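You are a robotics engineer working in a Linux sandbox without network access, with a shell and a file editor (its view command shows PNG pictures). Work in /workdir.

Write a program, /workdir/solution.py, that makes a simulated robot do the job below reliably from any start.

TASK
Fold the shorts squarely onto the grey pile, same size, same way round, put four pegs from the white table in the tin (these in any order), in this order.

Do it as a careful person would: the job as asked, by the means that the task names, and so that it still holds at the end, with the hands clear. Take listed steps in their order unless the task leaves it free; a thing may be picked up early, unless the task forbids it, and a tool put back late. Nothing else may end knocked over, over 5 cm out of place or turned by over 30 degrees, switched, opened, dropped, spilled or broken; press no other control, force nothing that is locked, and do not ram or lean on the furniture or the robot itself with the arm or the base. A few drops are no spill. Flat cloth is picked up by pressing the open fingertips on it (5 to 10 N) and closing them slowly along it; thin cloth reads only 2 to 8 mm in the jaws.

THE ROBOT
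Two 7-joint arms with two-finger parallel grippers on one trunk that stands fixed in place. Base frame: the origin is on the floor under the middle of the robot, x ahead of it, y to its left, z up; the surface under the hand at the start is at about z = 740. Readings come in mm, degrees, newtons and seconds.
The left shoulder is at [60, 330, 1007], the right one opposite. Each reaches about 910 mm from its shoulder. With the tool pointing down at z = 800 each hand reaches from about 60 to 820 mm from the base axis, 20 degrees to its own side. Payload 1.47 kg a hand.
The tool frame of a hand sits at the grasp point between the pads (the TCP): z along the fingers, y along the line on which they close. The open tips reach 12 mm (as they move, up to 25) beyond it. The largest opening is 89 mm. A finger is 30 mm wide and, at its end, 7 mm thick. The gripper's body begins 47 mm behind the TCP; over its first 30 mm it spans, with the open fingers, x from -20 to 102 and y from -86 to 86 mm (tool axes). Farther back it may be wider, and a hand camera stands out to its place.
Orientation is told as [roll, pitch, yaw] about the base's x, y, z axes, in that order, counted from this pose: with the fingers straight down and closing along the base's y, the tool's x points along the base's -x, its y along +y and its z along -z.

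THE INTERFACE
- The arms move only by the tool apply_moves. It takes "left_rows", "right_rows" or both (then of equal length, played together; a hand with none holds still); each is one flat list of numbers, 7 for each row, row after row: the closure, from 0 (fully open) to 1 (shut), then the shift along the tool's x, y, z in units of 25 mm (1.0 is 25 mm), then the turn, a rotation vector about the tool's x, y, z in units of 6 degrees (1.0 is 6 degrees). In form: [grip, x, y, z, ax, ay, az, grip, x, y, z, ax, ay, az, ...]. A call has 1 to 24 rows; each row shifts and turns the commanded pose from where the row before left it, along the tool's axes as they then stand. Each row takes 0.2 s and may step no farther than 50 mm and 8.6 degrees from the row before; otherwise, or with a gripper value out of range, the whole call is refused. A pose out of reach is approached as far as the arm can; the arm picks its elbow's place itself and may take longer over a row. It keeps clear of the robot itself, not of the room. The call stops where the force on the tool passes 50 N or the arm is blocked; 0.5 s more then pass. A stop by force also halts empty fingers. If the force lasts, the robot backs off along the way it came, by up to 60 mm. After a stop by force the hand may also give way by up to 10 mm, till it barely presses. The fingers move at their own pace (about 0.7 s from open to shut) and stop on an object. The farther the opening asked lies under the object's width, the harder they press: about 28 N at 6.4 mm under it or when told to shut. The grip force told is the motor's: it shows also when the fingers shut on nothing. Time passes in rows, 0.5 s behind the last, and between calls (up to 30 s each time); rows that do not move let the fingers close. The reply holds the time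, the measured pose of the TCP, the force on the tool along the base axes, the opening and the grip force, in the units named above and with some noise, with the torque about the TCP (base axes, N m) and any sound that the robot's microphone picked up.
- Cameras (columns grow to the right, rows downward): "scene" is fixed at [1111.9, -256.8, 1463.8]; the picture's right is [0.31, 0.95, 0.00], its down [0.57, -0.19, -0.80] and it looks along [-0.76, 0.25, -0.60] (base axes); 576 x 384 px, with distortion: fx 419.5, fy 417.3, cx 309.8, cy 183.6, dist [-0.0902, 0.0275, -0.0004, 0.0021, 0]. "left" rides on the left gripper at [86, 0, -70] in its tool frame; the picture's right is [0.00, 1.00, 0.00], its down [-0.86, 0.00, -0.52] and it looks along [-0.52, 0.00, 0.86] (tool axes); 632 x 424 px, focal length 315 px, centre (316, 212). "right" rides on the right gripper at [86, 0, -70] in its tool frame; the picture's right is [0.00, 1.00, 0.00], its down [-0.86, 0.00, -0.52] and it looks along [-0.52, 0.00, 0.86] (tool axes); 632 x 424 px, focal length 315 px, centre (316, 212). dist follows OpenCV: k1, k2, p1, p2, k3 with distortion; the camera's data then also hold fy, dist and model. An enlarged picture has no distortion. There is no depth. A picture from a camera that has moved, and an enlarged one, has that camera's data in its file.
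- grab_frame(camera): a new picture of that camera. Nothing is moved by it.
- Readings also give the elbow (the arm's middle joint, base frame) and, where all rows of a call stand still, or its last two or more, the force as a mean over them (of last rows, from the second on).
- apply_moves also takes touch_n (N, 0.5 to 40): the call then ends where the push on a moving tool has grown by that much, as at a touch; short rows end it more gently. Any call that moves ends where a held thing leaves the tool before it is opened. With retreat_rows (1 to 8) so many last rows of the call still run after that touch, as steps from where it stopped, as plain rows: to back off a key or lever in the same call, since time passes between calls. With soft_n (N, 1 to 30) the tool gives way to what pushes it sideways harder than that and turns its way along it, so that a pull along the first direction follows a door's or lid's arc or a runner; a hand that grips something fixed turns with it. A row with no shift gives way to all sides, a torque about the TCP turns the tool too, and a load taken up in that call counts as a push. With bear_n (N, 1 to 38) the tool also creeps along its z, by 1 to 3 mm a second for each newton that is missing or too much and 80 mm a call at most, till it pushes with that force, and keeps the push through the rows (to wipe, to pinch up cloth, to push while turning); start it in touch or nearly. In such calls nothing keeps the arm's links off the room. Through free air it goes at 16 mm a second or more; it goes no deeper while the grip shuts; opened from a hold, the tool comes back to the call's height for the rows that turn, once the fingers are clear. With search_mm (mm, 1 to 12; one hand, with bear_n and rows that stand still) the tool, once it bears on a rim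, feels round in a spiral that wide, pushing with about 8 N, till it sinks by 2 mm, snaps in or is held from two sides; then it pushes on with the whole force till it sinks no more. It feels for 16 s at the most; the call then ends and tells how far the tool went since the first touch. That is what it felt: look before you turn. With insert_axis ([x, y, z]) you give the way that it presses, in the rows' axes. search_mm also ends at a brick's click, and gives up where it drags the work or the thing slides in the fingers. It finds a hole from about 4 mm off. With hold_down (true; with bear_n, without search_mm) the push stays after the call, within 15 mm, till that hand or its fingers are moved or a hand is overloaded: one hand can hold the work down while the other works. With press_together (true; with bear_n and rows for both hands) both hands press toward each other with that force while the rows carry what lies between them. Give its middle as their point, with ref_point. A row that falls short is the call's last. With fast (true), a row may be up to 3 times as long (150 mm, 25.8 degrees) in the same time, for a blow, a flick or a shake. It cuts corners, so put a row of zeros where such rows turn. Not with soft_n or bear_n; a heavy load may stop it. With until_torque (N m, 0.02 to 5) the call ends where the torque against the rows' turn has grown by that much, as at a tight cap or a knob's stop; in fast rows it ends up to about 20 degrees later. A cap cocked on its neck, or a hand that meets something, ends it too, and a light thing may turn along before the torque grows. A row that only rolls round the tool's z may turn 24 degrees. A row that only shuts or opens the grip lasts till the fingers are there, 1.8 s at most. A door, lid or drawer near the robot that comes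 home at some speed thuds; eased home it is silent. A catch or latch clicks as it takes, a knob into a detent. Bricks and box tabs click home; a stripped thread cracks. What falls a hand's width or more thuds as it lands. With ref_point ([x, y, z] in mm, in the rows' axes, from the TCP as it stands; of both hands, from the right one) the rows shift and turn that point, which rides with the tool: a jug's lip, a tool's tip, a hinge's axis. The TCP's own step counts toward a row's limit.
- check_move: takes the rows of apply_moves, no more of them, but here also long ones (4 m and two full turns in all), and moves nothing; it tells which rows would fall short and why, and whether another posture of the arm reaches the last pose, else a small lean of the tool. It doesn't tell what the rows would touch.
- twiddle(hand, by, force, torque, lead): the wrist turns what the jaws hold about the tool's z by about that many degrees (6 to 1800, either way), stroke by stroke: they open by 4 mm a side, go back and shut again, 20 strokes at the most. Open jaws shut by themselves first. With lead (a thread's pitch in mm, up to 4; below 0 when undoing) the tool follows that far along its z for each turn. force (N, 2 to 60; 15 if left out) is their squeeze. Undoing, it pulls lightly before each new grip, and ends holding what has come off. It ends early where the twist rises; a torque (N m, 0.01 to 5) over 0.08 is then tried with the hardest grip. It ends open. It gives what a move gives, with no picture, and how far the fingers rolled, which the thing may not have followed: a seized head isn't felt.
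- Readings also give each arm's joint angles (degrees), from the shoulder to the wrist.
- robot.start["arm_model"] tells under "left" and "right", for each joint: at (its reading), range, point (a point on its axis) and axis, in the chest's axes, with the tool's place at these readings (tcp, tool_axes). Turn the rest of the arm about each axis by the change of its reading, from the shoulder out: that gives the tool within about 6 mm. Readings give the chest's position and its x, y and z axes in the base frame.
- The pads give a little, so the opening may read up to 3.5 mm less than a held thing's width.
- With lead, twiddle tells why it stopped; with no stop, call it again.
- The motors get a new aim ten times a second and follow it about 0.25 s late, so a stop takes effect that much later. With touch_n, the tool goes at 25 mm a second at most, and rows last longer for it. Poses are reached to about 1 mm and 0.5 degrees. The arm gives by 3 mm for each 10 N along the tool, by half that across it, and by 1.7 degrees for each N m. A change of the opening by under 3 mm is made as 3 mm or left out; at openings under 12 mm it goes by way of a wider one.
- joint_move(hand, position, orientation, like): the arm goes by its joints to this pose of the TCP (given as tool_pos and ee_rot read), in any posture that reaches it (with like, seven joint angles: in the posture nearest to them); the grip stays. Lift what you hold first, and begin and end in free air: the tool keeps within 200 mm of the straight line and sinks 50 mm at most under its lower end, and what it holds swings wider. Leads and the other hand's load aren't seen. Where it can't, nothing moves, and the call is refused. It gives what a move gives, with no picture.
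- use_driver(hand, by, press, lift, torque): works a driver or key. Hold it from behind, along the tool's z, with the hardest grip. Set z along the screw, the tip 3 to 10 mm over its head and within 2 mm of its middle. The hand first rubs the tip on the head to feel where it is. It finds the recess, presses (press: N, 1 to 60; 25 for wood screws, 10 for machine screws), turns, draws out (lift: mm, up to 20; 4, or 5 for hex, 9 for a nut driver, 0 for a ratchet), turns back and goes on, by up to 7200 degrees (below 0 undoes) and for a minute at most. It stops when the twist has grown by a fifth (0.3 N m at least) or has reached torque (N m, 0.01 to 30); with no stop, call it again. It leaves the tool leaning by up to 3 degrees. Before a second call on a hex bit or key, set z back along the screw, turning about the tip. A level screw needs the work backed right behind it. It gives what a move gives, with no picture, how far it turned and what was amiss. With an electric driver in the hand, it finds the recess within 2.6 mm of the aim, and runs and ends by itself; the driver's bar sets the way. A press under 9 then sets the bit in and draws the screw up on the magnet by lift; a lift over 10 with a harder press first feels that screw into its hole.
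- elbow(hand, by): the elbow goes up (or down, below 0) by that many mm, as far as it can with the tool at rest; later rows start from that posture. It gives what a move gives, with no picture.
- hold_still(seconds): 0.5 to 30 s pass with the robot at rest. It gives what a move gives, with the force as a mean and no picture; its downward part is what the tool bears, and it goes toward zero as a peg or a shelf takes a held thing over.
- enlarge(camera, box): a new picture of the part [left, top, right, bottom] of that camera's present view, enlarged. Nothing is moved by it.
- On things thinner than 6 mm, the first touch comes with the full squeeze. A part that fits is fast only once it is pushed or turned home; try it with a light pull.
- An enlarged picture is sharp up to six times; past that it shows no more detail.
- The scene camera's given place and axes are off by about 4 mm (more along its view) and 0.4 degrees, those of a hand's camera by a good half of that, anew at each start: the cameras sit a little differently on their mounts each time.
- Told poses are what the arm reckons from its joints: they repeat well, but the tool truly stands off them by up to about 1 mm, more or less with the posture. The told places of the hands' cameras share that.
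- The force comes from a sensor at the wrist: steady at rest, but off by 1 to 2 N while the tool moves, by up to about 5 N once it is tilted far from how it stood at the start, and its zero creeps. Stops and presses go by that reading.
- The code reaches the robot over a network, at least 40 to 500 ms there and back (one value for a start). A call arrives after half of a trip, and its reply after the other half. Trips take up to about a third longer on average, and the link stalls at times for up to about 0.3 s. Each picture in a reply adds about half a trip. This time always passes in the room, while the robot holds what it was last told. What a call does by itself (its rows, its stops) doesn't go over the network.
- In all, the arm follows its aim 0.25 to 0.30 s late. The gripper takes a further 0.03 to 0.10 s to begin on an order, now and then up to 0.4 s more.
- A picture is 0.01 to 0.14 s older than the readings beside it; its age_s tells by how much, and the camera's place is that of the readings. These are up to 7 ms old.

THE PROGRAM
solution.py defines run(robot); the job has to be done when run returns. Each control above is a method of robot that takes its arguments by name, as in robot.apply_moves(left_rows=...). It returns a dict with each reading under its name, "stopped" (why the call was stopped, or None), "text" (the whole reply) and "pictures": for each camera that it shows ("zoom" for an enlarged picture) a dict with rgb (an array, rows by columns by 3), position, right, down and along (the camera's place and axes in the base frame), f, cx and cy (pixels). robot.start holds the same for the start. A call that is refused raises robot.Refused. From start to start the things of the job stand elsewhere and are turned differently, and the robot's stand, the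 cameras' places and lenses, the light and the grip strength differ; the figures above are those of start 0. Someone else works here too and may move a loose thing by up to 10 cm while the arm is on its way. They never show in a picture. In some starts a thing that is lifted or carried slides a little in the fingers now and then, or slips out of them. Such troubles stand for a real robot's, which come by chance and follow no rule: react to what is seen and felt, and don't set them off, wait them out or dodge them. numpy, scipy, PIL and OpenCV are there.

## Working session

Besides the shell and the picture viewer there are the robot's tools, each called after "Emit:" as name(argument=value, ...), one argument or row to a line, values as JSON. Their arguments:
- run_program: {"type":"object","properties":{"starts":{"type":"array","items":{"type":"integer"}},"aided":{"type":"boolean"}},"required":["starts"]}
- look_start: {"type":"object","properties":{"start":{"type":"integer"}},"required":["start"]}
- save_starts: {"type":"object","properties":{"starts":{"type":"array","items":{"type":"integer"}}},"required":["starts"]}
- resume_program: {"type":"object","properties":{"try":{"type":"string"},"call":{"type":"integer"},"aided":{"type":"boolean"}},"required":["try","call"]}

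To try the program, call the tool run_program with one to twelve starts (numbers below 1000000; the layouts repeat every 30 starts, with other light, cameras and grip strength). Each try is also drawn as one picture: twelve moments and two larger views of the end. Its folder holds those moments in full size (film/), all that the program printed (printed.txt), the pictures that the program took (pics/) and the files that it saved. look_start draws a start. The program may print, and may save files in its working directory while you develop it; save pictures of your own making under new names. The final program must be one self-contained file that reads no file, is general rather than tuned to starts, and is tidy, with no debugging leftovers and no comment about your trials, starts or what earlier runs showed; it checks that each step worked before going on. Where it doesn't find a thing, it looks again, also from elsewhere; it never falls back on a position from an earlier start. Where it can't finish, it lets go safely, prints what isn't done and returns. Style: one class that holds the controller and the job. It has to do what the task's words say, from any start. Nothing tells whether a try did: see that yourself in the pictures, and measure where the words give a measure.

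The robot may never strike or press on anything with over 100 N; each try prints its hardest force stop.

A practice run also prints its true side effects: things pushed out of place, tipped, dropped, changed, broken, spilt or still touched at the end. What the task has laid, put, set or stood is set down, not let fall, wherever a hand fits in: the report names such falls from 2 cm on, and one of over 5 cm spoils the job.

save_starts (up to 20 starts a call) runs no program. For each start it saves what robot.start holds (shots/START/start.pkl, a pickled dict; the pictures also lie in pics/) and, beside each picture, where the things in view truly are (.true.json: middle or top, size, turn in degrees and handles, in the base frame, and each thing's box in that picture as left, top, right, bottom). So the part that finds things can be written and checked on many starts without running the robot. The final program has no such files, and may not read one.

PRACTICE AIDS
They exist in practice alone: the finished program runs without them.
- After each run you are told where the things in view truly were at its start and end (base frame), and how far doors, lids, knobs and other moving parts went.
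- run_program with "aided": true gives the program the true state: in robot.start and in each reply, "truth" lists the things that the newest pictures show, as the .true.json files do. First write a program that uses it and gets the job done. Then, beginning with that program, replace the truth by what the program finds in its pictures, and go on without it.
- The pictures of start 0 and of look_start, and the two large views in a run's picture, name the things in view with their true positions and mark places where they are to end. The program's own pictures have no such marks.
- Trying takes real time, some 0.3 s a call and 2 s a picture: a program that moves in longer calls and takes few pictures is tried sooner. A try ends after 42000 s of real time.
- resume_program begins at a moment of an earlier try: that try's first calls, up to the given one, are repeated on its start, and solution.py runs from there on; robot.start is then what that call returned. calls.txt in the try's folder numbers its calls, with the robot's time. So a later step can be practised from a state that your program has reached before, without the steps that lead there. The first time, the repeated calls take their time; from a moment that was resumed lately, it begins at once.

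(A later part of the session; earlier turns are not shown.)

View /workdir/tmp/a.png

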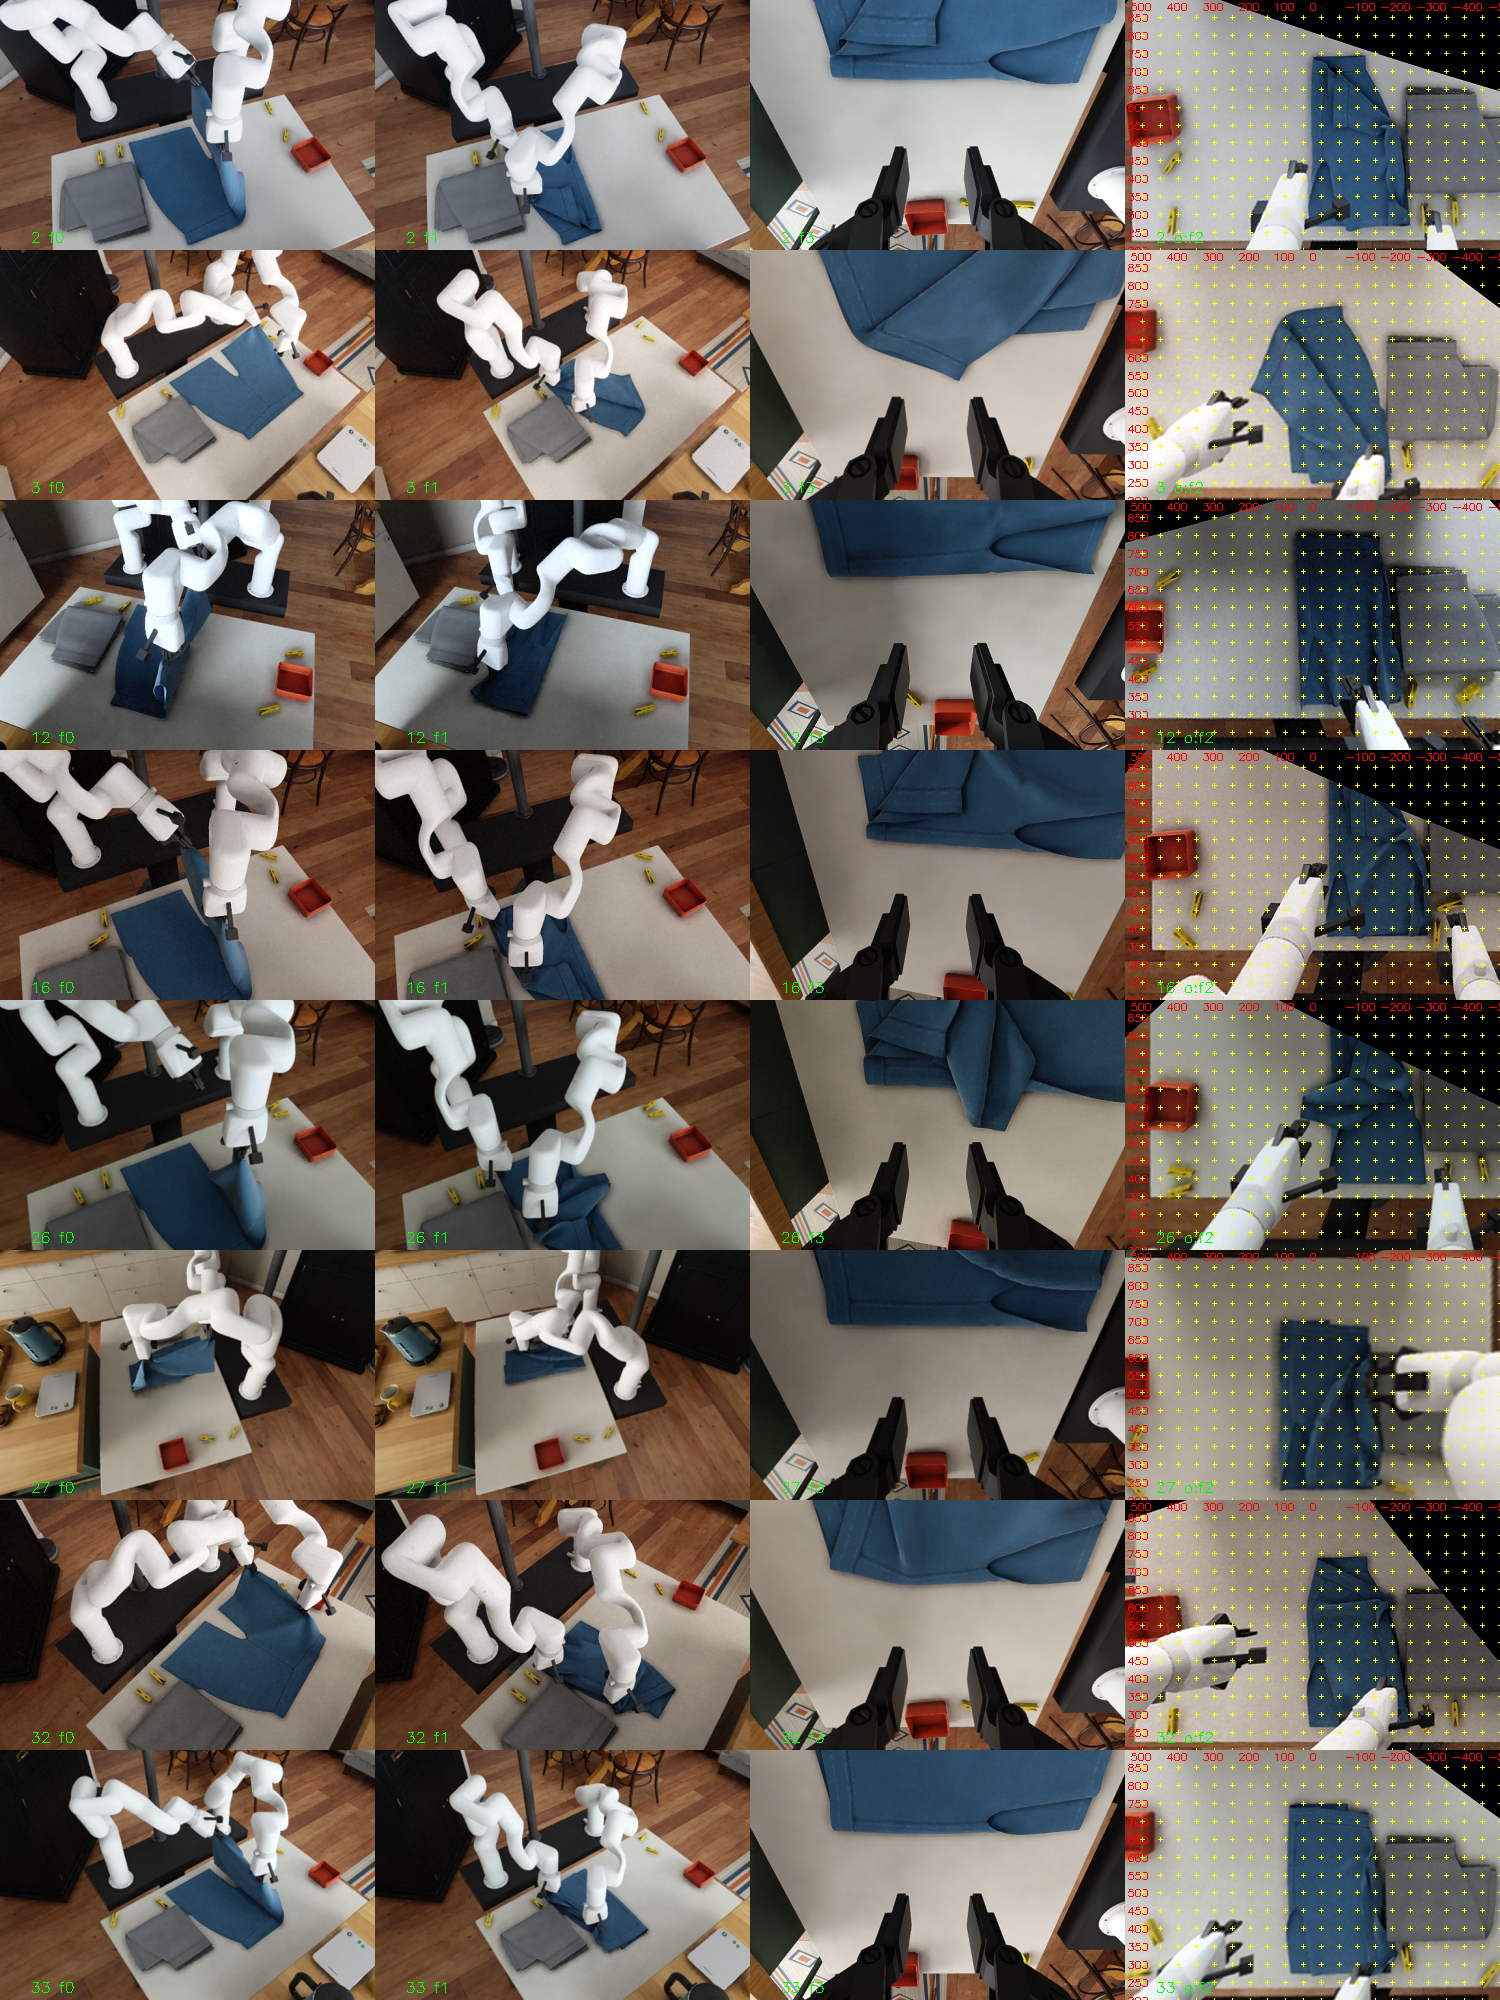

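```bash
cd /workdir; for s in 12 33 2; do cut -c1-330 runs/007_start$s/log.txt; done
```

```text
12 {'near': 'bis', 'aF': 380, 'lean': 30, 'pile': (570, -352, -87)}
tilts {'left': 0, 'right': 26}
[1] jm t=2.8  | r tip=[ 400 -150  949] f=[0.4, 0.0, -0.2] gap=88.8 gf=0.1 q=[ -1 -32  24 148  28  46 -40]
[2] jm t=6.8  | l tip=[702 338 803] f=[-0.1, -0.3, 0.0] gap=88.8 gf=0.0 q=[-15  44  20  80 -16  60  -7]
[3] to t=10.1  | l tip=[701 338 803] f=[-0.1, 0.6, 0.1] gap=44.8 gf=0.1 q=[-15  43  20  80 -16  59  -7] | r tip=[341 421 794] f=[-0.2, -0.7, 0.4] gap=44.8 gf=0.1 q=[ 56  67  34  54 -62  47  56]
[4] down t=11.3  | l tip=[702 338 747] f=[-0.3, 0.2, 0.4] gap=44.8 gf=0.1 q=[-14  48  18  81 -17  54  -7] | r tip=[339 423 747] f=[0.3, -0.4, 0.2] gap=44.8 gf=0.1 q=[ 58  76  36  43 -57  50  49]
[5] bear t=12.7  | l tip=[703 338 741] f=[-2.2, 0.3, 6.8] gap=45.2 gf=0.6 q=[-14  49  18  80 -17  53  -7] | r tip=[343 426 741] f=[-0.6, -1.5, 4.6] gap=45.2 gf=1.6 q=[ 60  78  35  38 -57  50  47]
[6] close t=15.1  | l tip=[699 322 742] f=[-0.4, 2.0, 7.0] gap=3.2 gf=27.9 q=[-13  48  18  82 -17  52  -5] | r tip=[358 416 742] f=[-0.6, 0.1, 7.8] gap=3.2 gf=27.7 q=[ 57  76  35  44 -57  48  48]
[9] up t=19.5  | l tip=[696 113 945] f=[-1.1, -0.4, -0.4] gap=3.2 gf=27.7 q=[19 45 -1 51  1 83  3] | r tip=[ 352  113 1032] f=[0.3, 0.3, -0.6] gap=3.2 gf=27.7 q=[ 43 -18  12 140 -22  12  51]
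    f0 own_corners=[[352, 113, 1034], [327, -193, 744], [804, -75, 745], [796, 124, 947]] neck=[804, 121, 756] top_z=1050
[11] flip t=23.2  | l tip=[688 -89 757] f=[-2.5, -0.8, 0.8] gap=3.2 gf=28.1 q=[33 65  0 50  0 52 19] | r tip=[ 360 -187  761] f=[2.6, 0.7, 0.1] gap=2.8 gf=27.8 q=[ 30  -4  -5 157  -1  27  72]
    f1 own_corners=[[354, -180, 762], [327, -193, 743], [804, -75, 742], [793, -122, 786]] neck=[805, 47, 759] top_z=786
[13] open t=25.2  | l tip=[ 689 -103  827] f=[-0.4, -0.3, 0.0] gap=40.5 gf=0.0 q=[34 65  0 38 -1 63 20] | r tip=[ 358 -201  831] f=[0.1, -0.2, 0.4] gap=40.0 gf=0.1 q=[ 31 -18  -8 155  -4  42  72]
[14]  t=28.0  | l tip=[ 606   60 1007] f=[-0.4, -0.4, 0.5] gap=40.5 gf=0.1 q=[ 17  29  14  68  -7  84 -60] | r tip=[ 476 -220  956] f=[0.2, -0.1, 0.7] gap=40.0 gf=0.1 q=[ 23  -8  -7 123  -1  65 106]
    f2 own_corners=[[350, -204, 756], [327, -193, 742], [804, -75, 743], [799, -151, 751]] neck=[805, 46, 759] top_z=776
[17] to2 t=29.8  | l tip=[530  24 796] f=[2.0, 3.4, 1.0] gap=50.0 gf=0.0 q=[ 20  28  15 105  -9  48 -51] | r tip=[ 529 -139  795] f=[-1.5, -3.6, -0.1] gap=50.0 gf=0.1 q=[ 26  18  -4 119   2  42 111]
[18] down t=30.7  | l tip=[529  23 751] f=[2.7, 6.4, 2.2] gap=50.0 gf=0.1 q=[ 20  33  14 106 -10  42 -50] | r tip=[ 529 -139  749] f=[-2.3, -5.7, -0.4] gap=50.0 gf=0.1 q=[ 25  24  -3 121   2  35 110]
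[19] bear t=32.1  | l tip=[530  23 745] f=[2.1, 7.0, 4.0] gap=50.0 gf=0.1 q=[ 20  34  14 106 -10  41 -50] | r tip=[ 529 -139  745] f=[-3.6, -5.9, 6.4] gap=50.8 gf=1.8 q=[ 25  24  -3 120   3  35 110]
[20] close t=35.9  | l tip=[532  22 745] f=[3.8, 5.0, 7.4] gap=11.5 gf=27.8 q=[ 21  34  14 106 -11  40 -49] | r tip=[ 531 -140  747] f=[-2.4, -7.4, 8.3] gap=9.2 gf=27.4 q=[ 25  24  -3 120   3  35 110]
[23] lift t=39.2  | l tip=[ 535   21 1086] f=[1.0, 15.3, 0.3] gap=10.0 gf=24.3 q=[ 20  21  17  67  -5  92 -54] | r tip=[ 534 -140 1088] f=[-0.5, -14.8, -1.6] gap=8.5 gf=27.7 q=[ 25   8  -4  84   2  89 112]
    h0 own_corners=[[474, -161, 919], [491, 95, 747], [580, 94, 764], [552, -136, 827]] neck=[565, 22, 826] top_z=1103
phi 1
[25] over t=43.5  | l tip=[ 708 -207 1060] f=[0.5, -0.9, -1.1] gap=9.2 gf=22.0 q=[ 42  51   7  44 -36  44 -32] | r tip=[ 725 -358 1083] f=[-0.2, -0.3, -0.6] gap=8.8 gf=28.5 q=[  9  13 -13  91   5  47  79]
    h1 own_corners=[[680, -400, 909], [662, -108, 741], [782, -164, 743], [761, -383, 825]] neck=[733, -226, 806] top_z=1099
[1, np.float64(0.8947938179694722), np.float64(0.7935600855193299), np.float64(0.6964612760505072), np.float64(0.603681610520369), np.float64(0.5154323951168184), np.float64(0.4319593977248311), np.float64(0.3535533905932738), np.float64(0.28056585887484736), np.float64(0.21343368023828457), np.float64(0.15272070966424253), np.f
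[27] lay1 t=46.0  | l tip=[ 576 -219  904] f=[0.3, 1.5, -0.3] gap=9.2 gf=22.4 q=[ 51  48   6  61 -35  58 -17] | r tip=[ 586 -382  905] f=[0.4, -2.1, -0.6] gap=8.8 gf=27.8 q=[  7  -3 -13 140  15  14  67]
    h2 own_corners=[[622, -440, 774], [647, -108, 742], [772, -158, 741], [744, -371, 741]] neck=[742, -195, 741] top_z=919
[29] lay2 t=48.3  | l tip=[ 429 -229  787] f=[0.8, -0.1, -0.1] gap=9.2 gf=22.9 q=[ 62  42   4  88 -43  46   7] | r tip=[ 439 -397  786] f=[0.6, 0.4, 0.1] gap=8.5 gf=28.0 q=[  9  -5 -20 157  25  17  52]
    h3 own_corners=[[601, -449, 773], [629, -114, 741], [728, -111, 742], [697, -358, 783]] neck=[682, -188, 793] top_z=820
[31] open t=50.9  | l tip=[ 404 -229  867] f=[0.3, -0.8, -0.1] gap=31.5 gf=0.0 q=[ 62  33   6  90 -40  54   3] | r tip=[ 415 -397  865] f=[0.3, 0.2, 0.1] gap=31.5 gf=0.1 q=[ -1 -25 -14 158   8  35  65]
[32] away t=53.9  | l tip=[450  99 946] f=[-0.1, 0.0, -0.1] gap=31.5 gf=0.1 q=[ 33  -3  -3 120   0  63 -14] | r tip=[ 549 -344 1015] f=[0.1, 0.2, 0.8] gap=31.5 gf=0.1 q=[  2   2  -8 102  10  77  82]
    e3 own_corners=[[601, -449, 773], [629, -114, 741], [729, -110, 742], [700, -356, 782]] neck=[683, -187, 792] top_z=821
33 {'near': 'pleat', 'aF': 330, 'gap': 55, 'r': -30, 'pile': (516, -345, -89)}
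tilts {'left': 0, 'right': 18}
[1] jm t=2.4  | r tip=[ 399 -151  950] f=[-0.3, 0.3, 0.1] gap=88.8 gf=0.2 q=[ -4 -31  24 146  33  51 -60]
[2] jm t=6.2  | l tip=[601 355 803] f=[0.2, 0.2, -0.5] gap=88.8 gf=0.1 q=[-39  30  40 109 -25  50  -1]
[3] to t=10.1  | l tip=[600 355 803] f=[0.0, 0.1, -0.1] gap=54.7 gf=0.1 q=[-39  30  40 110 -25  50  -1] | r tip=[300 405 793] f=[0.0, 0.5, 0.5] gap=54.0 gf=0.1 q=[ 56  62  31  60 -43  45  33]
[4] down t=11.4  | l tip=[601 354 748] f=[-0.1, -0.1, 0.0] gap=54.7 gf=0.1 q=[-36  36  36 110 -29  44   2] | r tip=[300 405 747] f=[-0.4, 0.0, 0.2] gap=54.0 gf=0.1 q=[ 60  71  30  49 -40  51  28]
[5] bear t=13.0  | l tip=[602 355 739] f=[-1.5, 0.1, 5.1] gap=55.2 gf=0.4 q=[-35  37  35 110 -30  43   2] | r tip=[302 409 740] f=[-1.0, -0.7, 4.7] gap=54.5 gf=0.1 q=[ 60  73  30  46 -40  51  28]
[6] close t=15.5  | l tip=[596 333 742] f=[-0.4, 2.3, 6.4] gap=3.6 gf=10.6 q=[-33  35  35 112 -30  42   5] | r tip=[323 399 743] f=[-1.1, 1.4, 6.5] gap=4.1 gf=25.0 q=[ 58  71  30  48 -40  50  26]
[9] up t=20.6  | l tip=[594 115 929] f=[-1.1, 0.0, -0.1] gap=3.6 gf=10.2 q=[-15  28  46  91 -21  70  20] | r tip=[315 113 987] f=[0.9, 0.4, -0.4] gap=4.1 gf=24.8 q=[ 73 -17 -18 148 -29   2  48]
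    f0 own_corners=[[324, 127, 989], [276, -196, 744], [753, -76, 745], [633, 192, 848]] neck=[753, 124, 744] top_z=1019
[11] flip t=26.2  | l tip=[ 594 -105  761] f=[-3.8, -1.4, 0.2] gap=3.6 gf=10.7 q=[ 20  62  36  61 -34  67  38] | r tip=[ 326 -168  762] f=[3.2, 1.3, 0.2] gap=4.3 gf=25.1 q=[ 51  -6 -20 158  -4  32  94]
    f1 own_corners=[[335, -163, 756], [276, -196, 745], [754, -76, 744], [728, -137, 750]] neck=[749, 56, 764] top_z=783
[13] open t=29.5  | l tip=[ 597 -118  830] f=[0.5, -0.3, -0.1] gap=39.6 gf=0.0 q=[ 24  60  36  50 -32  76  36] | r tip=[ 325 -185  829] f=[-0.2, -0.2, 0.1] gap=40.0 gf=0.1 q=[ 47 -20 -19 155  -9  48  96]
[14]  t=32.1  | l tip=[ 555   58 1008] f=[-0.3, -0.3, 0.2] gap=39.6 gf=0.0 q=[-17  29  61  83 -25  83 -46] | r tip=[ 425 -220  958] f=[-0.1, 0.2, 0.2] gap=40.0 gf=0.0 q=[ 40 -19 -21 132  -7  66 113]
    f2 own_corners=[[323, -205, 772], [276, -196, 743], [754, -76, 744], [729, -137, 750]] neck=[749, 56, 764] top_z=782
[17] to2 t=35.0  | l tip=[479  32 795] f=[0.2, -0.6, 0.0] gap=51.2 gf=0.1 q=[-16  33  57 116 -36  50 -29] | r tip=[ 479 -140  796] f=[-0.2, -0.2, 0.1] gap=50.4 gf=0.0 q=[ 42  12 -18 130   6  39 110]
[18] down t=36.2  | l tip=[478  30 750] f=[-0.2, -0.3, 0.6] gap=51.2 gf=0.0 q=[-12  38  51 115 -42  47 -27] | r tip=[ 479 -140  750] f=[-0.4, -0.5, 0.8] gap=50.4 gf=0.1 q=[ 41  18 -16 130  10  33 107]
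[19] bear t=37.7  | l tip=[479  30 742] f=[-1.6, 2.0, 8.3] gap=48.9 gf=2.1 q=[-11  39  50 115 -42  46 -26] | r tip=[ 479 -140  743] f=[-0.9, -0.3, 3.7] gap=50.4 gf=0.3 q=[ 41  19 -16 131  10  32 107]
[20] close t=41.8  | l tip=[480  29 746] f=[-0.3, 0.9, 8.5] gap=8.4 gf=24.1 q=[-11  39  50 115 -42  46 -26] | r tip=[ 481 -140  746] f=[0.2, -0.8, 8.4] gap=7.6 gf=21.3 q=[ 41  19 -16 131  10  31 107]
[23] lift t=46.3  | l tip=[ 480   31 1088] f=[-0.1, 0.0, -1.9] gap=8.0 gf=23.1 q=[-20  19  69  82 -17  91 -42] | r tip=[ 480 -139 1088] f=[-0.2, 0.2, -0.3] gap=4.1 gf=27.8 q=[ 41  -2 -16  95   0  88 115]
    h0 own_corners=[[394, -182, 924], [463, -75, 818], [452, -21, 808], [520, -123, 845]] neck=[546, 55, 842] top_z=1112
phi 0
[25] over t=50.9  | l tip=[ 667 -203 1067] f=[0.3, -0.9, -1.7] gap=7.6 gf=21.5 q=[ 23  53  50  44 -46  59 -32] | r tip=[ 668 -380 1073] f=[-0.2, 0.2, -0.4] gap=4.1 gf=28.3 q=[ 13  32 -30  56  16  93  77]
    h1 own_corners=[[587, -423, 906], [641, -289, 796], [626, -240, 796], [706, -356, 832]] neck=[749, -233, 837] top_z=1098
[0, 0, 0, 0, 0, 0, 0, 0, 0, 0, 0, 0, 0, 0, 0]
[27] lay1 t=54.0  | l tip=[ 525 -209  902] f=[-0.2, 0.2, -1.2] gap=7.1 gf=20.5 q=[ 30  59  49  47 -42  80 -26] | r tip=[ 527 -382  902] f=[0.1, 0.3, -0.1] gap=4.1 gf=28.5 q=[ 25   3 -32 121   2  56  81]
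    h2 own_corners=[[517, -430, 773], [639, -287, 773], [626, -245, 773], [693, -356, 742]] neck=[717, -190, 765] top_z=927
[29] lay2 t=56.6  | l tip=[ 380 -218  788] f=[1.7, 0.9, 1.6] gap=7.1 gf=20.9 q=[ 25  54  51  81 -44  65  -6] | r tip=[ 382 -386  788] f=[0.4, -0.1, 0.3] gap=4.1 gf=27.4 q=[ 20 -12 -31 157 -11  34  87]
    h3 own_corners=[[499, -425, 773], [603, -289, 785], [613, -230, 775], [628, -366, 785]] neck=[622, -169, 778] top_z=812
[31] open t=58.9  | l tip=[ 353 -218  867] f=[0.3, 0.3, -0.2] gap=32.1 gf=0.1 q=[ 24  47  56  81 -40  73  -6] | r tip=[ 356 -386  868] f=[-0.2, 0.2, 0.0] gap=32.1 gf=0.0 q=[ 16 -31 -27 156 -17  54  92]
[32] away t=61.3  | l tip=[449 100 946] f=[0.2, -0.3, -0.2] gap=32.1 gf=0.1 q=[-42 -10  69 120  11  64 -23] | r tip=[ 497 -337 1014] f=[0.0, 0.0, 0.2] gap=32.1 gf=0.0 q=[ 28  -9 -31 113   5  75  86]
    e3 own_corners=[[499, -425, 773], [604, -289, 785], [613, -230, 774], [629, -366, 783]] neck=[623, -169, 777] top_z=804
2 {'near': 'bis', 'pile': (516, -395, -89)}
tilts {'left': 0, 'right': 10}
[1] jm t=3.0  | r tip=[ 400 -150  950] f=[0.2, 0.2, 0.0] gap=88.9 gf=0.0 q=[  0 -33  24 148  29  46 -40]
[2] jm t=7.0  | l tip=[552 328 803] f=[0.0, 0.6, 0.5] gap=88.9 gf=0.0 q=[-22  17  23 122 -10  43  -8]
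[3] to t=10.1  | l tip=[551 327 803] f=[0.1, 0.0, 0.2] gap=44.4 gf=0.2 q=[-22  16  23 122 -10  42  -8] | r tip=[290 371 792] f=[0.3, 0.0, 0.7] gap=44.4 gf=0.1 q=[ 54  62  38  58 -47  59  48]
[4] down t=11.1  | l tip=[552 327 747] f=[0.2, -0.6, 0.0] gap=44.4 gf=0.2 q=[-20  24  20 123 -14  36  -5] | r tip=[288 373 748] f=[0.3, 0.3, 0.3] gap=44.4 gf=0.1 q=[ 58  71  37  47 -44  63  43]
[5] bear t=12.5  | l tip=[552 326 740] f=[-3.0, -0.8, 8.7] gap=45.1 gf=1.4 q=[-20  25  20 123 -14  35  -5] | r tip=[292 373 740] f=[-0.7, -1.0, 5.5] gap=44.8 gf=1.0 q=[ 58  72  36  46 -44  63  43]
[6] close t=14.9  | l tip=[549 310 742] f=[0.0, 2.4, 7.1] gap=6.6 gf=4.4 q=[-18  24  20 124 -14  34  -2] | r tip=[305 362 742] f=[-0.6, 0.9, 6.8] gap=3.1 gf=28.1 q=[ 55  70  36  51 -44  60  43]
[9] up t=19.5  | l tip=[548  63 985] f=[-0.6, -0.3, -0.4] gap=4.5 gf=28.3 q=[  1  18  33  89 -10  76  20] | r tip=[ 299   62 1028] f=[0.6, 0.3, -0.4] gap=3.1 gf=27.8 q=[ 57 -32   1 152 -32  17  60]
    f0 own_corners=[[299, 63, 1028], [275, -246, 744], [753, -122, 745], [585, 139, 822]] neck=[745, 76, 753] top_z=1047
[11] flip t=23.2  | l tip=[ 546 -182  760] f=[-5.0, -1.4, 1.6] gap=4.5 gf=28.1 q=[ 34  65  28  50 -27  69  41] | r tip=[ 310 -236  762] f=[4.9, 1.6, 1.0] gap=3.1 gf=28.1 q=[ 46  -8 -25 158  -5  42  71]
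    f1 own_corners=[[299, -223, 763], [276, -246, 744], [753, -122, 745], [557, -32, 761]] neck=[737, -14, 774] top_z=784
[13] open t=26.3  | l tip=[ 549 -195  830] f=[0.1, -0.4, 0.2] gap=39.5 gf=0.0 q=[ 40  69  27  29 -25  84  38] | r tip=[ 309 -252  829] f=[0.3, 0.1, -0.1] gap=39.9 gf=0.0 q=[ 42 -22 -23 155 -10  59  72]
[14]  t=29.5  | l tip=[ 554    8 1007] f=[0.1, -0.4, -0.1] gap=39.5 gf=0.0 q=[  0  30  48  75 -22  84 -44] | r tip=[ 425 -269  957] f=[0.0, -0.1, 0.0] gap=39.9 gf=0.1 q=[ 32 -21 -20 134  -8  66 106]
    f2 own_corners=[[302, -222, 769], [276, -246, 743], [753, -122, 745], [556, -32, 760]] neck=[737, -13, 774] top_z=787
[17] to2 t=31.8  | l tip=[482 -33 795] f=[3.6, 6.7, 1.3] gap=50.4 gf=0.0 q=[  1  35  45 106 -30  50 -29] | r tip=[ 476 -194  794] f=[-3.2, -6.8, -1.1] gap=49.7 gf=0.1 q=[ 35   8 -17 135   5  37 104]
[18] down t=32.9  | l tip=[481 -33 750] f=[4.9, 11.8, 2.5] gap=50.4 gf=0.0 q=[  4  40  41 106 -34  47 -27] | r tip=[ 477 -195  749] f=[-4.6, -12.5, -1.2] gap=49.7 gf=0.2 q=[ 34  15 -15 136   8  30 102]
[19] bear t=34.3  | l tip=[482 -33 745] f=[5.8, 12.2, 4.8] gap=50.4 gf=0.0 q=[  4  40  41 106 -34  46 -27] | r tip=[ 478 -195  744] f=[-7.7, -13.1, 8.8] gap=50.8 gf=2.9 q=[ 33  16 -15 136   9  29 101]
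[20] close t=37.5  | l tip=[483 -33 746] f=[6.1, 12.5, 7.5] gap=10.1 gf=27.4 q=[  4  40  41 107 -34  45 -27] | r tip=[ 479 -194  747] f=[-7.0, -13.4, 8.4] gap=7.7 gf=25.6 q=[ 34  15 -15 135   9  30 102]
[23] lift t=40.7  | l tip=[ 489  -42 1090] f=[5.2, 30.7, 2.1] gap=10.1 gf=27.2 q=[  8  26  48  66 -18  94 -38] | r tip=[ 486 -201 1089] f=[-4.9, -31.1, -4.4] gap=7.3 gf=24.9 q=[ 33  -7 -16 100   1  85 108]
    h0 own_corners=[[423, -181, 930], [393, -17, 741], [484, 43, 765], [559, -168, 849]] neck=[567, -38, 851] top_z=1108
phi 0
[25] over t=45.0  | l tip=[ 642 -271 1048] f=[1.9, -0.5, -1.2] gap=2.8 gf=7.5 q=[ 30  53  39  47 -44  46 -30] | r tip=[ 666 -400 1088] f=[0.1, 0.1, -0.9] gap=7.3 gf=24.7 q=[  9  34 -27  49  11  98  76]
    h1 own_corners=[[615, -410, 924], [549, -125, 742], [666, -149, 741], [731, -402, 845]] neck=[656, -287, 806] top_z=1110
[0, 0, 0, 0, 0, 0, 0, 0, 0, 0, 0, 0, 0, 0, 0]
[27] lay1 t=47.6  | l tip=[ 527 -253  902] f=[1.2, -0.1, -0.1] gap=2.8 gf=7.3 q=[ 36  58  39  47 -35  69 -25] | r tip=[ 529 -426  902] f=[-0.4, 0.3, 0.1] gap=7.3 gf=25.1 q=[ 17   4 -29 119   3  57  76]
    h2 own_corners=[[550, -411, 775], [546, -126, 742], [664, -147, 742], [687, -424, 747]] neck=[686, -291, 756] top_z=922
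[29] lay2 t=49.9  | l tip=[ 378 -267  787] f=[0.3, 1.9, 0.6] gap=2.8 gf=7.5 q=[ 39  58  40  66 -36  67 -11] | r tip=[ 382 -430  787] f=[1.2, -2.4, 1.4] gap=7.3 gf=25.6 q=[ 12 -10 -30 155  -8  33  78]
    h3 own_corners=[[521, -415, 774], [539, -128, 741], [653, -135, 748], [623, -416, 807]] neck=[620, -245, 812] top_z=834
[31] open t=51.8  | l tip=[ 353 -267  865] f=[0.7, 3.4, -0.6] gap=31.8 gf=0.0 q=[ 40  51  42  65 -32  75 -10] | r tip=[ 356 -430  866] f=[-0.3, -3.5, 0.5] gap=32.5 gf=0.0 q=[  8 -28 -28 154 -15  52  82]
[32] away t=54.2  | l tip=[449  98 951] f=[-0.2, -0.3, -0.1] gap=31.8 gf=0.0 q=[-12  -5  41 120   3  64 -17] | r tip=[ 498 -383 1014] f=[-0.1, 0.2, 0.5] gap=32.5 gf=0.2 q=[ 18  -7 -26 112   6  76  80]
    e3 own_corners=[[521, -415, 774], [539, -128, 741], [653, -134, 748], [624, -417, 806]] neck=[622, -245, 812] top_z=832
    tin [583.0, 462.0, 762.0] -173.0 0
```

```bash
cd /workdir; python3 dev/show.py 007 h0 h1 h2 h3 e1 only=2,32,33,16,27,12 h=260 box=200,900,-500,550
```

```text
(no output)
```

View /workdir/tmp/a.png

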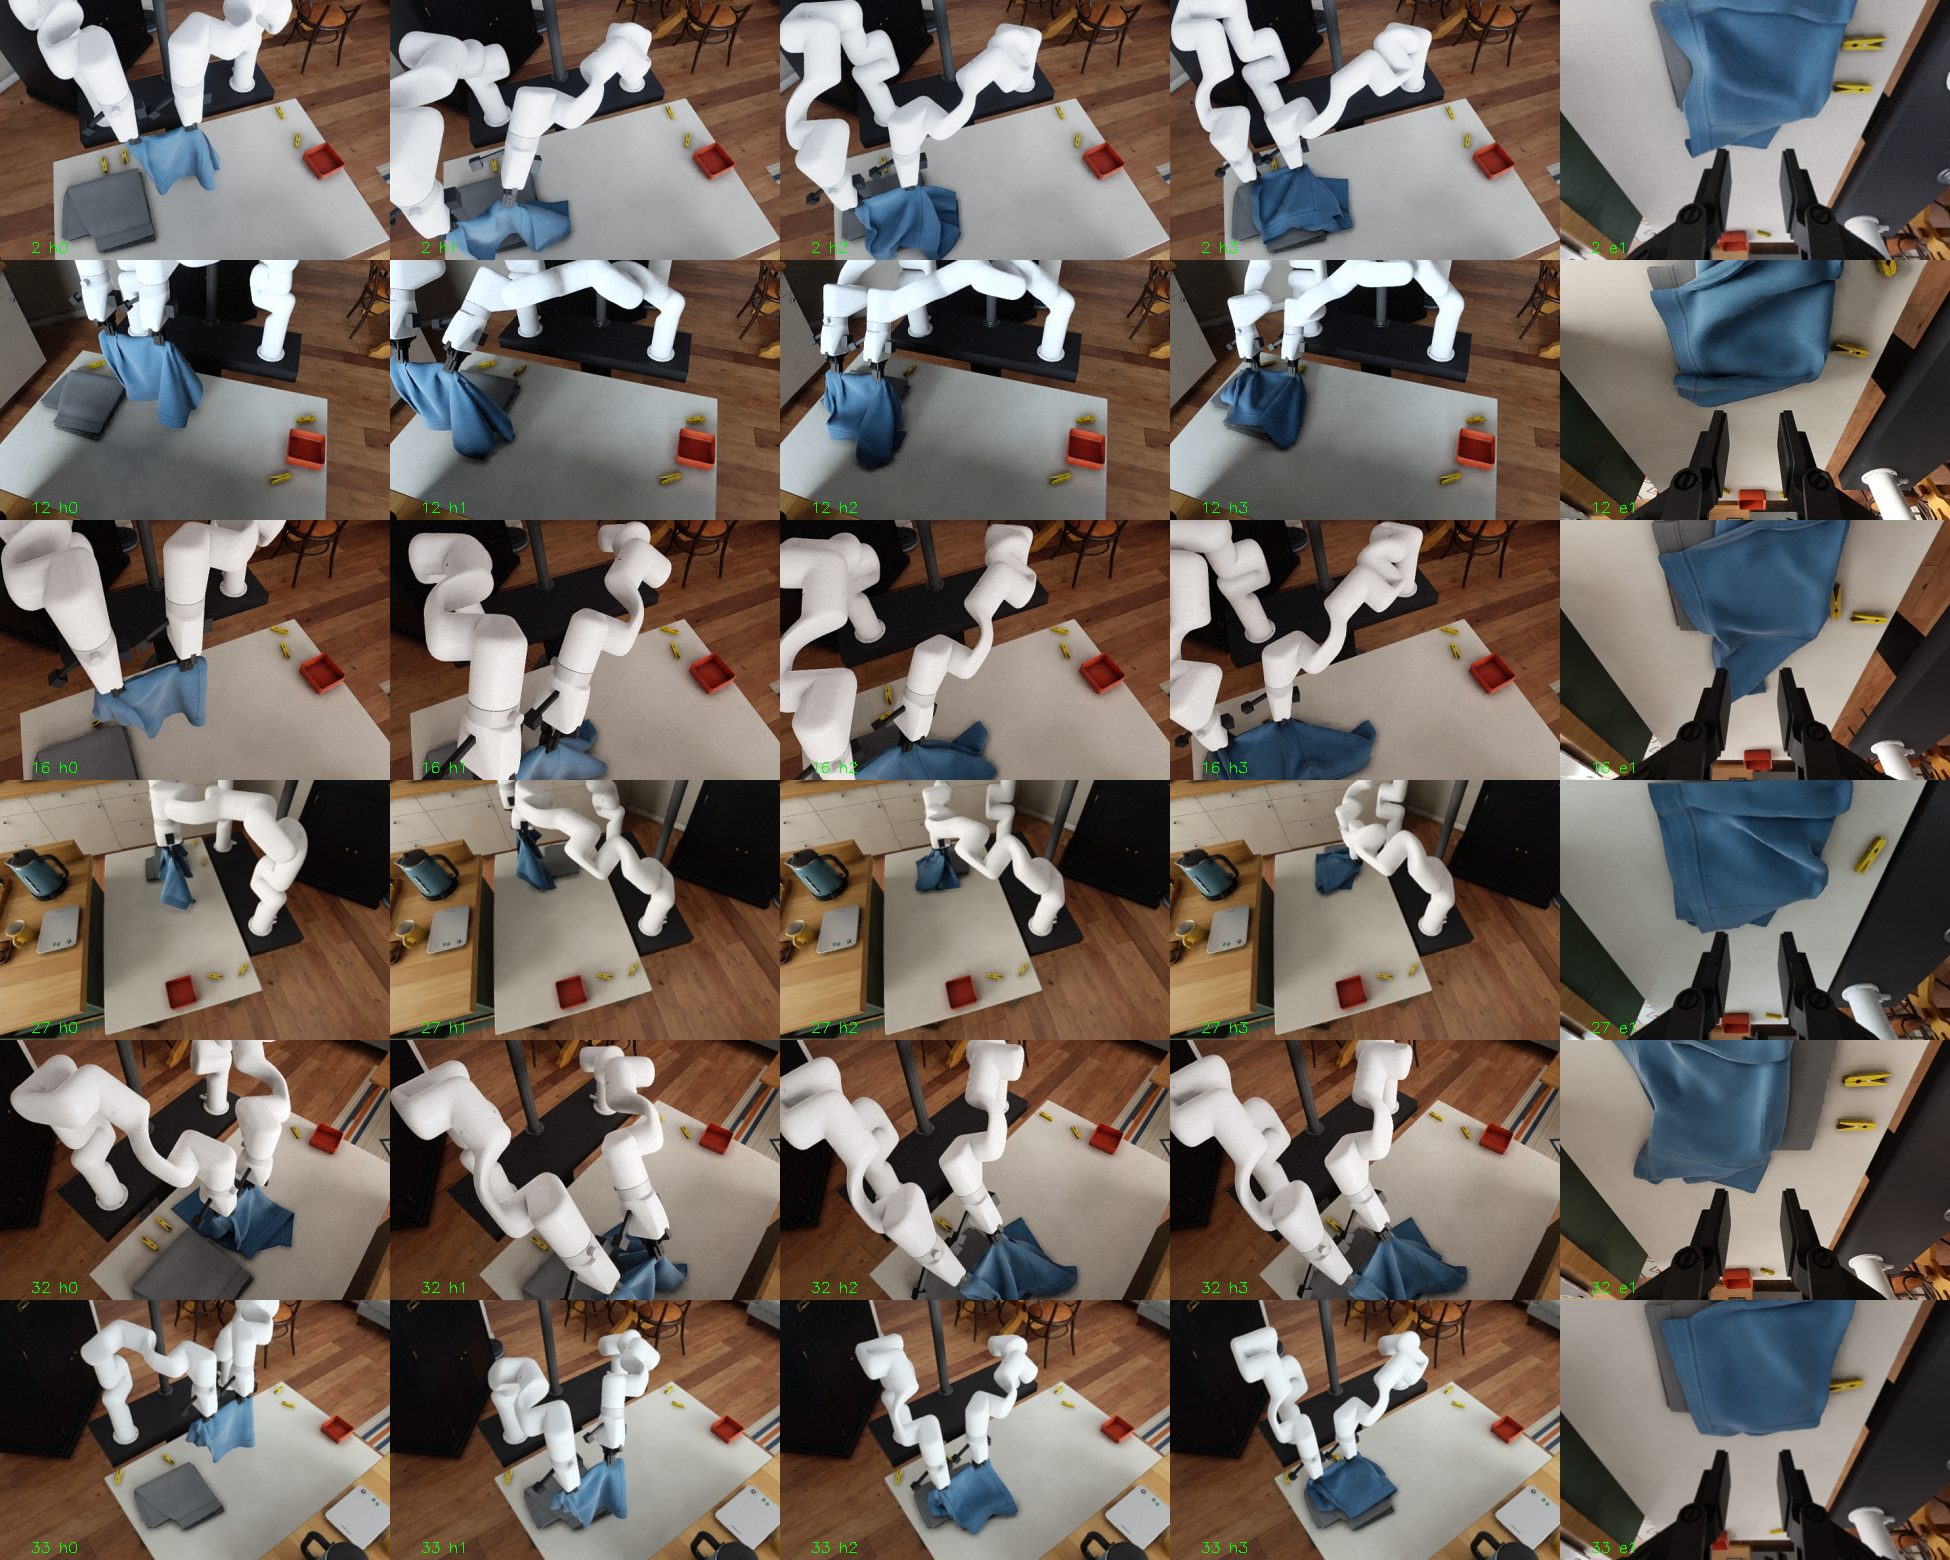

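```bash
cd /workdir; python3 dev/show.py 007 t1 t2 f0 only=9,39,13,21 h=400; for s in 9 13; do cut -c1-250 runs/007_start$s/log.txt | head -12; done
```

```text
9 {'tin': 80, 'near': 'bis', 'aF': 330, 'pile': (479, -458, -89)}
[1] jm t=2.3  | l tip=[402 387 833] f=[0.1, -0.1, 0.5] gap=88.8 gf=0.1 q=[ -21   -1   -7  140   34   64 -139]
[2] grip tin t=4.3  | l tip=[402 387 763] f=[0.0, -0.1, 0.1] gap=2.8 gf=25.1 q=[ -26    9   -1  141   39   55 -147]
[3] tip t=8.2  | l tip=[402 353 806] f=[0.4, -1.3, -0.3] gap=2.8 gf=25.5 q=[-16   4  37 144 -50  64 -33]
    t1 own_corners=[[234, 411, 743], [217, -229, 745], [686, -124, 745], [705, 271, 749]] neck=[696, 75, 742] top_z=756
    tin [461.0, 368.0, 812.0] -90.0 80
[5] back t=12.9  | l tip=[400 422 853] f=[0.1, 0.0, 0.0] gap=30.0 gf=0.1 q=[ -26   -1   -7  135   30   69 -140]
    t2 own_corners=[[241, 412, 742], [217, -229, 744], [687, -122, 745], [703, 273, 750]] neck=[696, 77, 742] top_z=760
    tin [461.0, 414.0, 764.0] -90.0 1
tilts {'left': 0, 'right': 0}
[7] jm t=15.9  | r tip=[ 400 -150  949] f=[0.1, 0.2, 0.0] gap=88.8 gf=0.2 q=[ -1 -32  24 148  29  47 -40]
[8] jm t=19.6  | l tip=[552 260 803] f=[-0.1, 0.2, 0.1] gap=30.0 gf=0.1 q=[-26  20  36 121 -17  44   5]
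13 {'tin': 85, 'near': 'side', 'aF': 260, 'lean': 30, 'pile': (529, -502, -91)}
[1] jm t=2.3  | l tip=[452 337 833] f=[-0.5, 0.2, -0.2] gap=89.0 gf=0.1 q=[  -6    3  -12  135   40   61 -134]
[2] grip tin t=4.3  | l tip=[452 337 763] f=[-0.7, -0.1, -0.2] gap=2.9 gf=20.2 q=[  -6   13  -10  136   46   53 -143]
[3] tip t=10.0  | l tip=[453 250 801] f=[0.7, -0.8, 0.4] gap=2.9 gf=19.9 q=[ 27  22   8 121 -43  77 -30]
[4] tip t=11.4  | l tip=[452 300 802] f=[0.8, -1.5, -0.1] gap=2.9 gf=20.3 q=[ 23  17   6 127 -46  72 -31]
    t1 own_corners=[[284, 360, 742], [267, -283, 744], [732, -174, 745], [753, 220, 749]] neck=[743, 24, 742] top_z=756
    tin [510.0, 314.0, 810.0] -90.0 84
[6] back t=17.5  | l tip=[452 372 766] f=[-0.5, 1.1, 2.5] gap=2.9 gf=20.0 q=[  -8   15  -14  132   44   57 -145]
[7] back t=19.4  | l tip=[452 372 855] f=[-0.4, 0.2, -0.3] gap=30.1 gf=0.1 q=[  -8    3  -15  131   36   66 -134]
    t2 own_corners=[[292, 365, 748], [267, -283, 744], [732, -174, 745], [753, 221, 749]] neck=[743, 25, 742] top_z=759
    tin [511.0, 365.0, 767.0] -90.0 4
tilts {'left': 0, 'right': 0}
```

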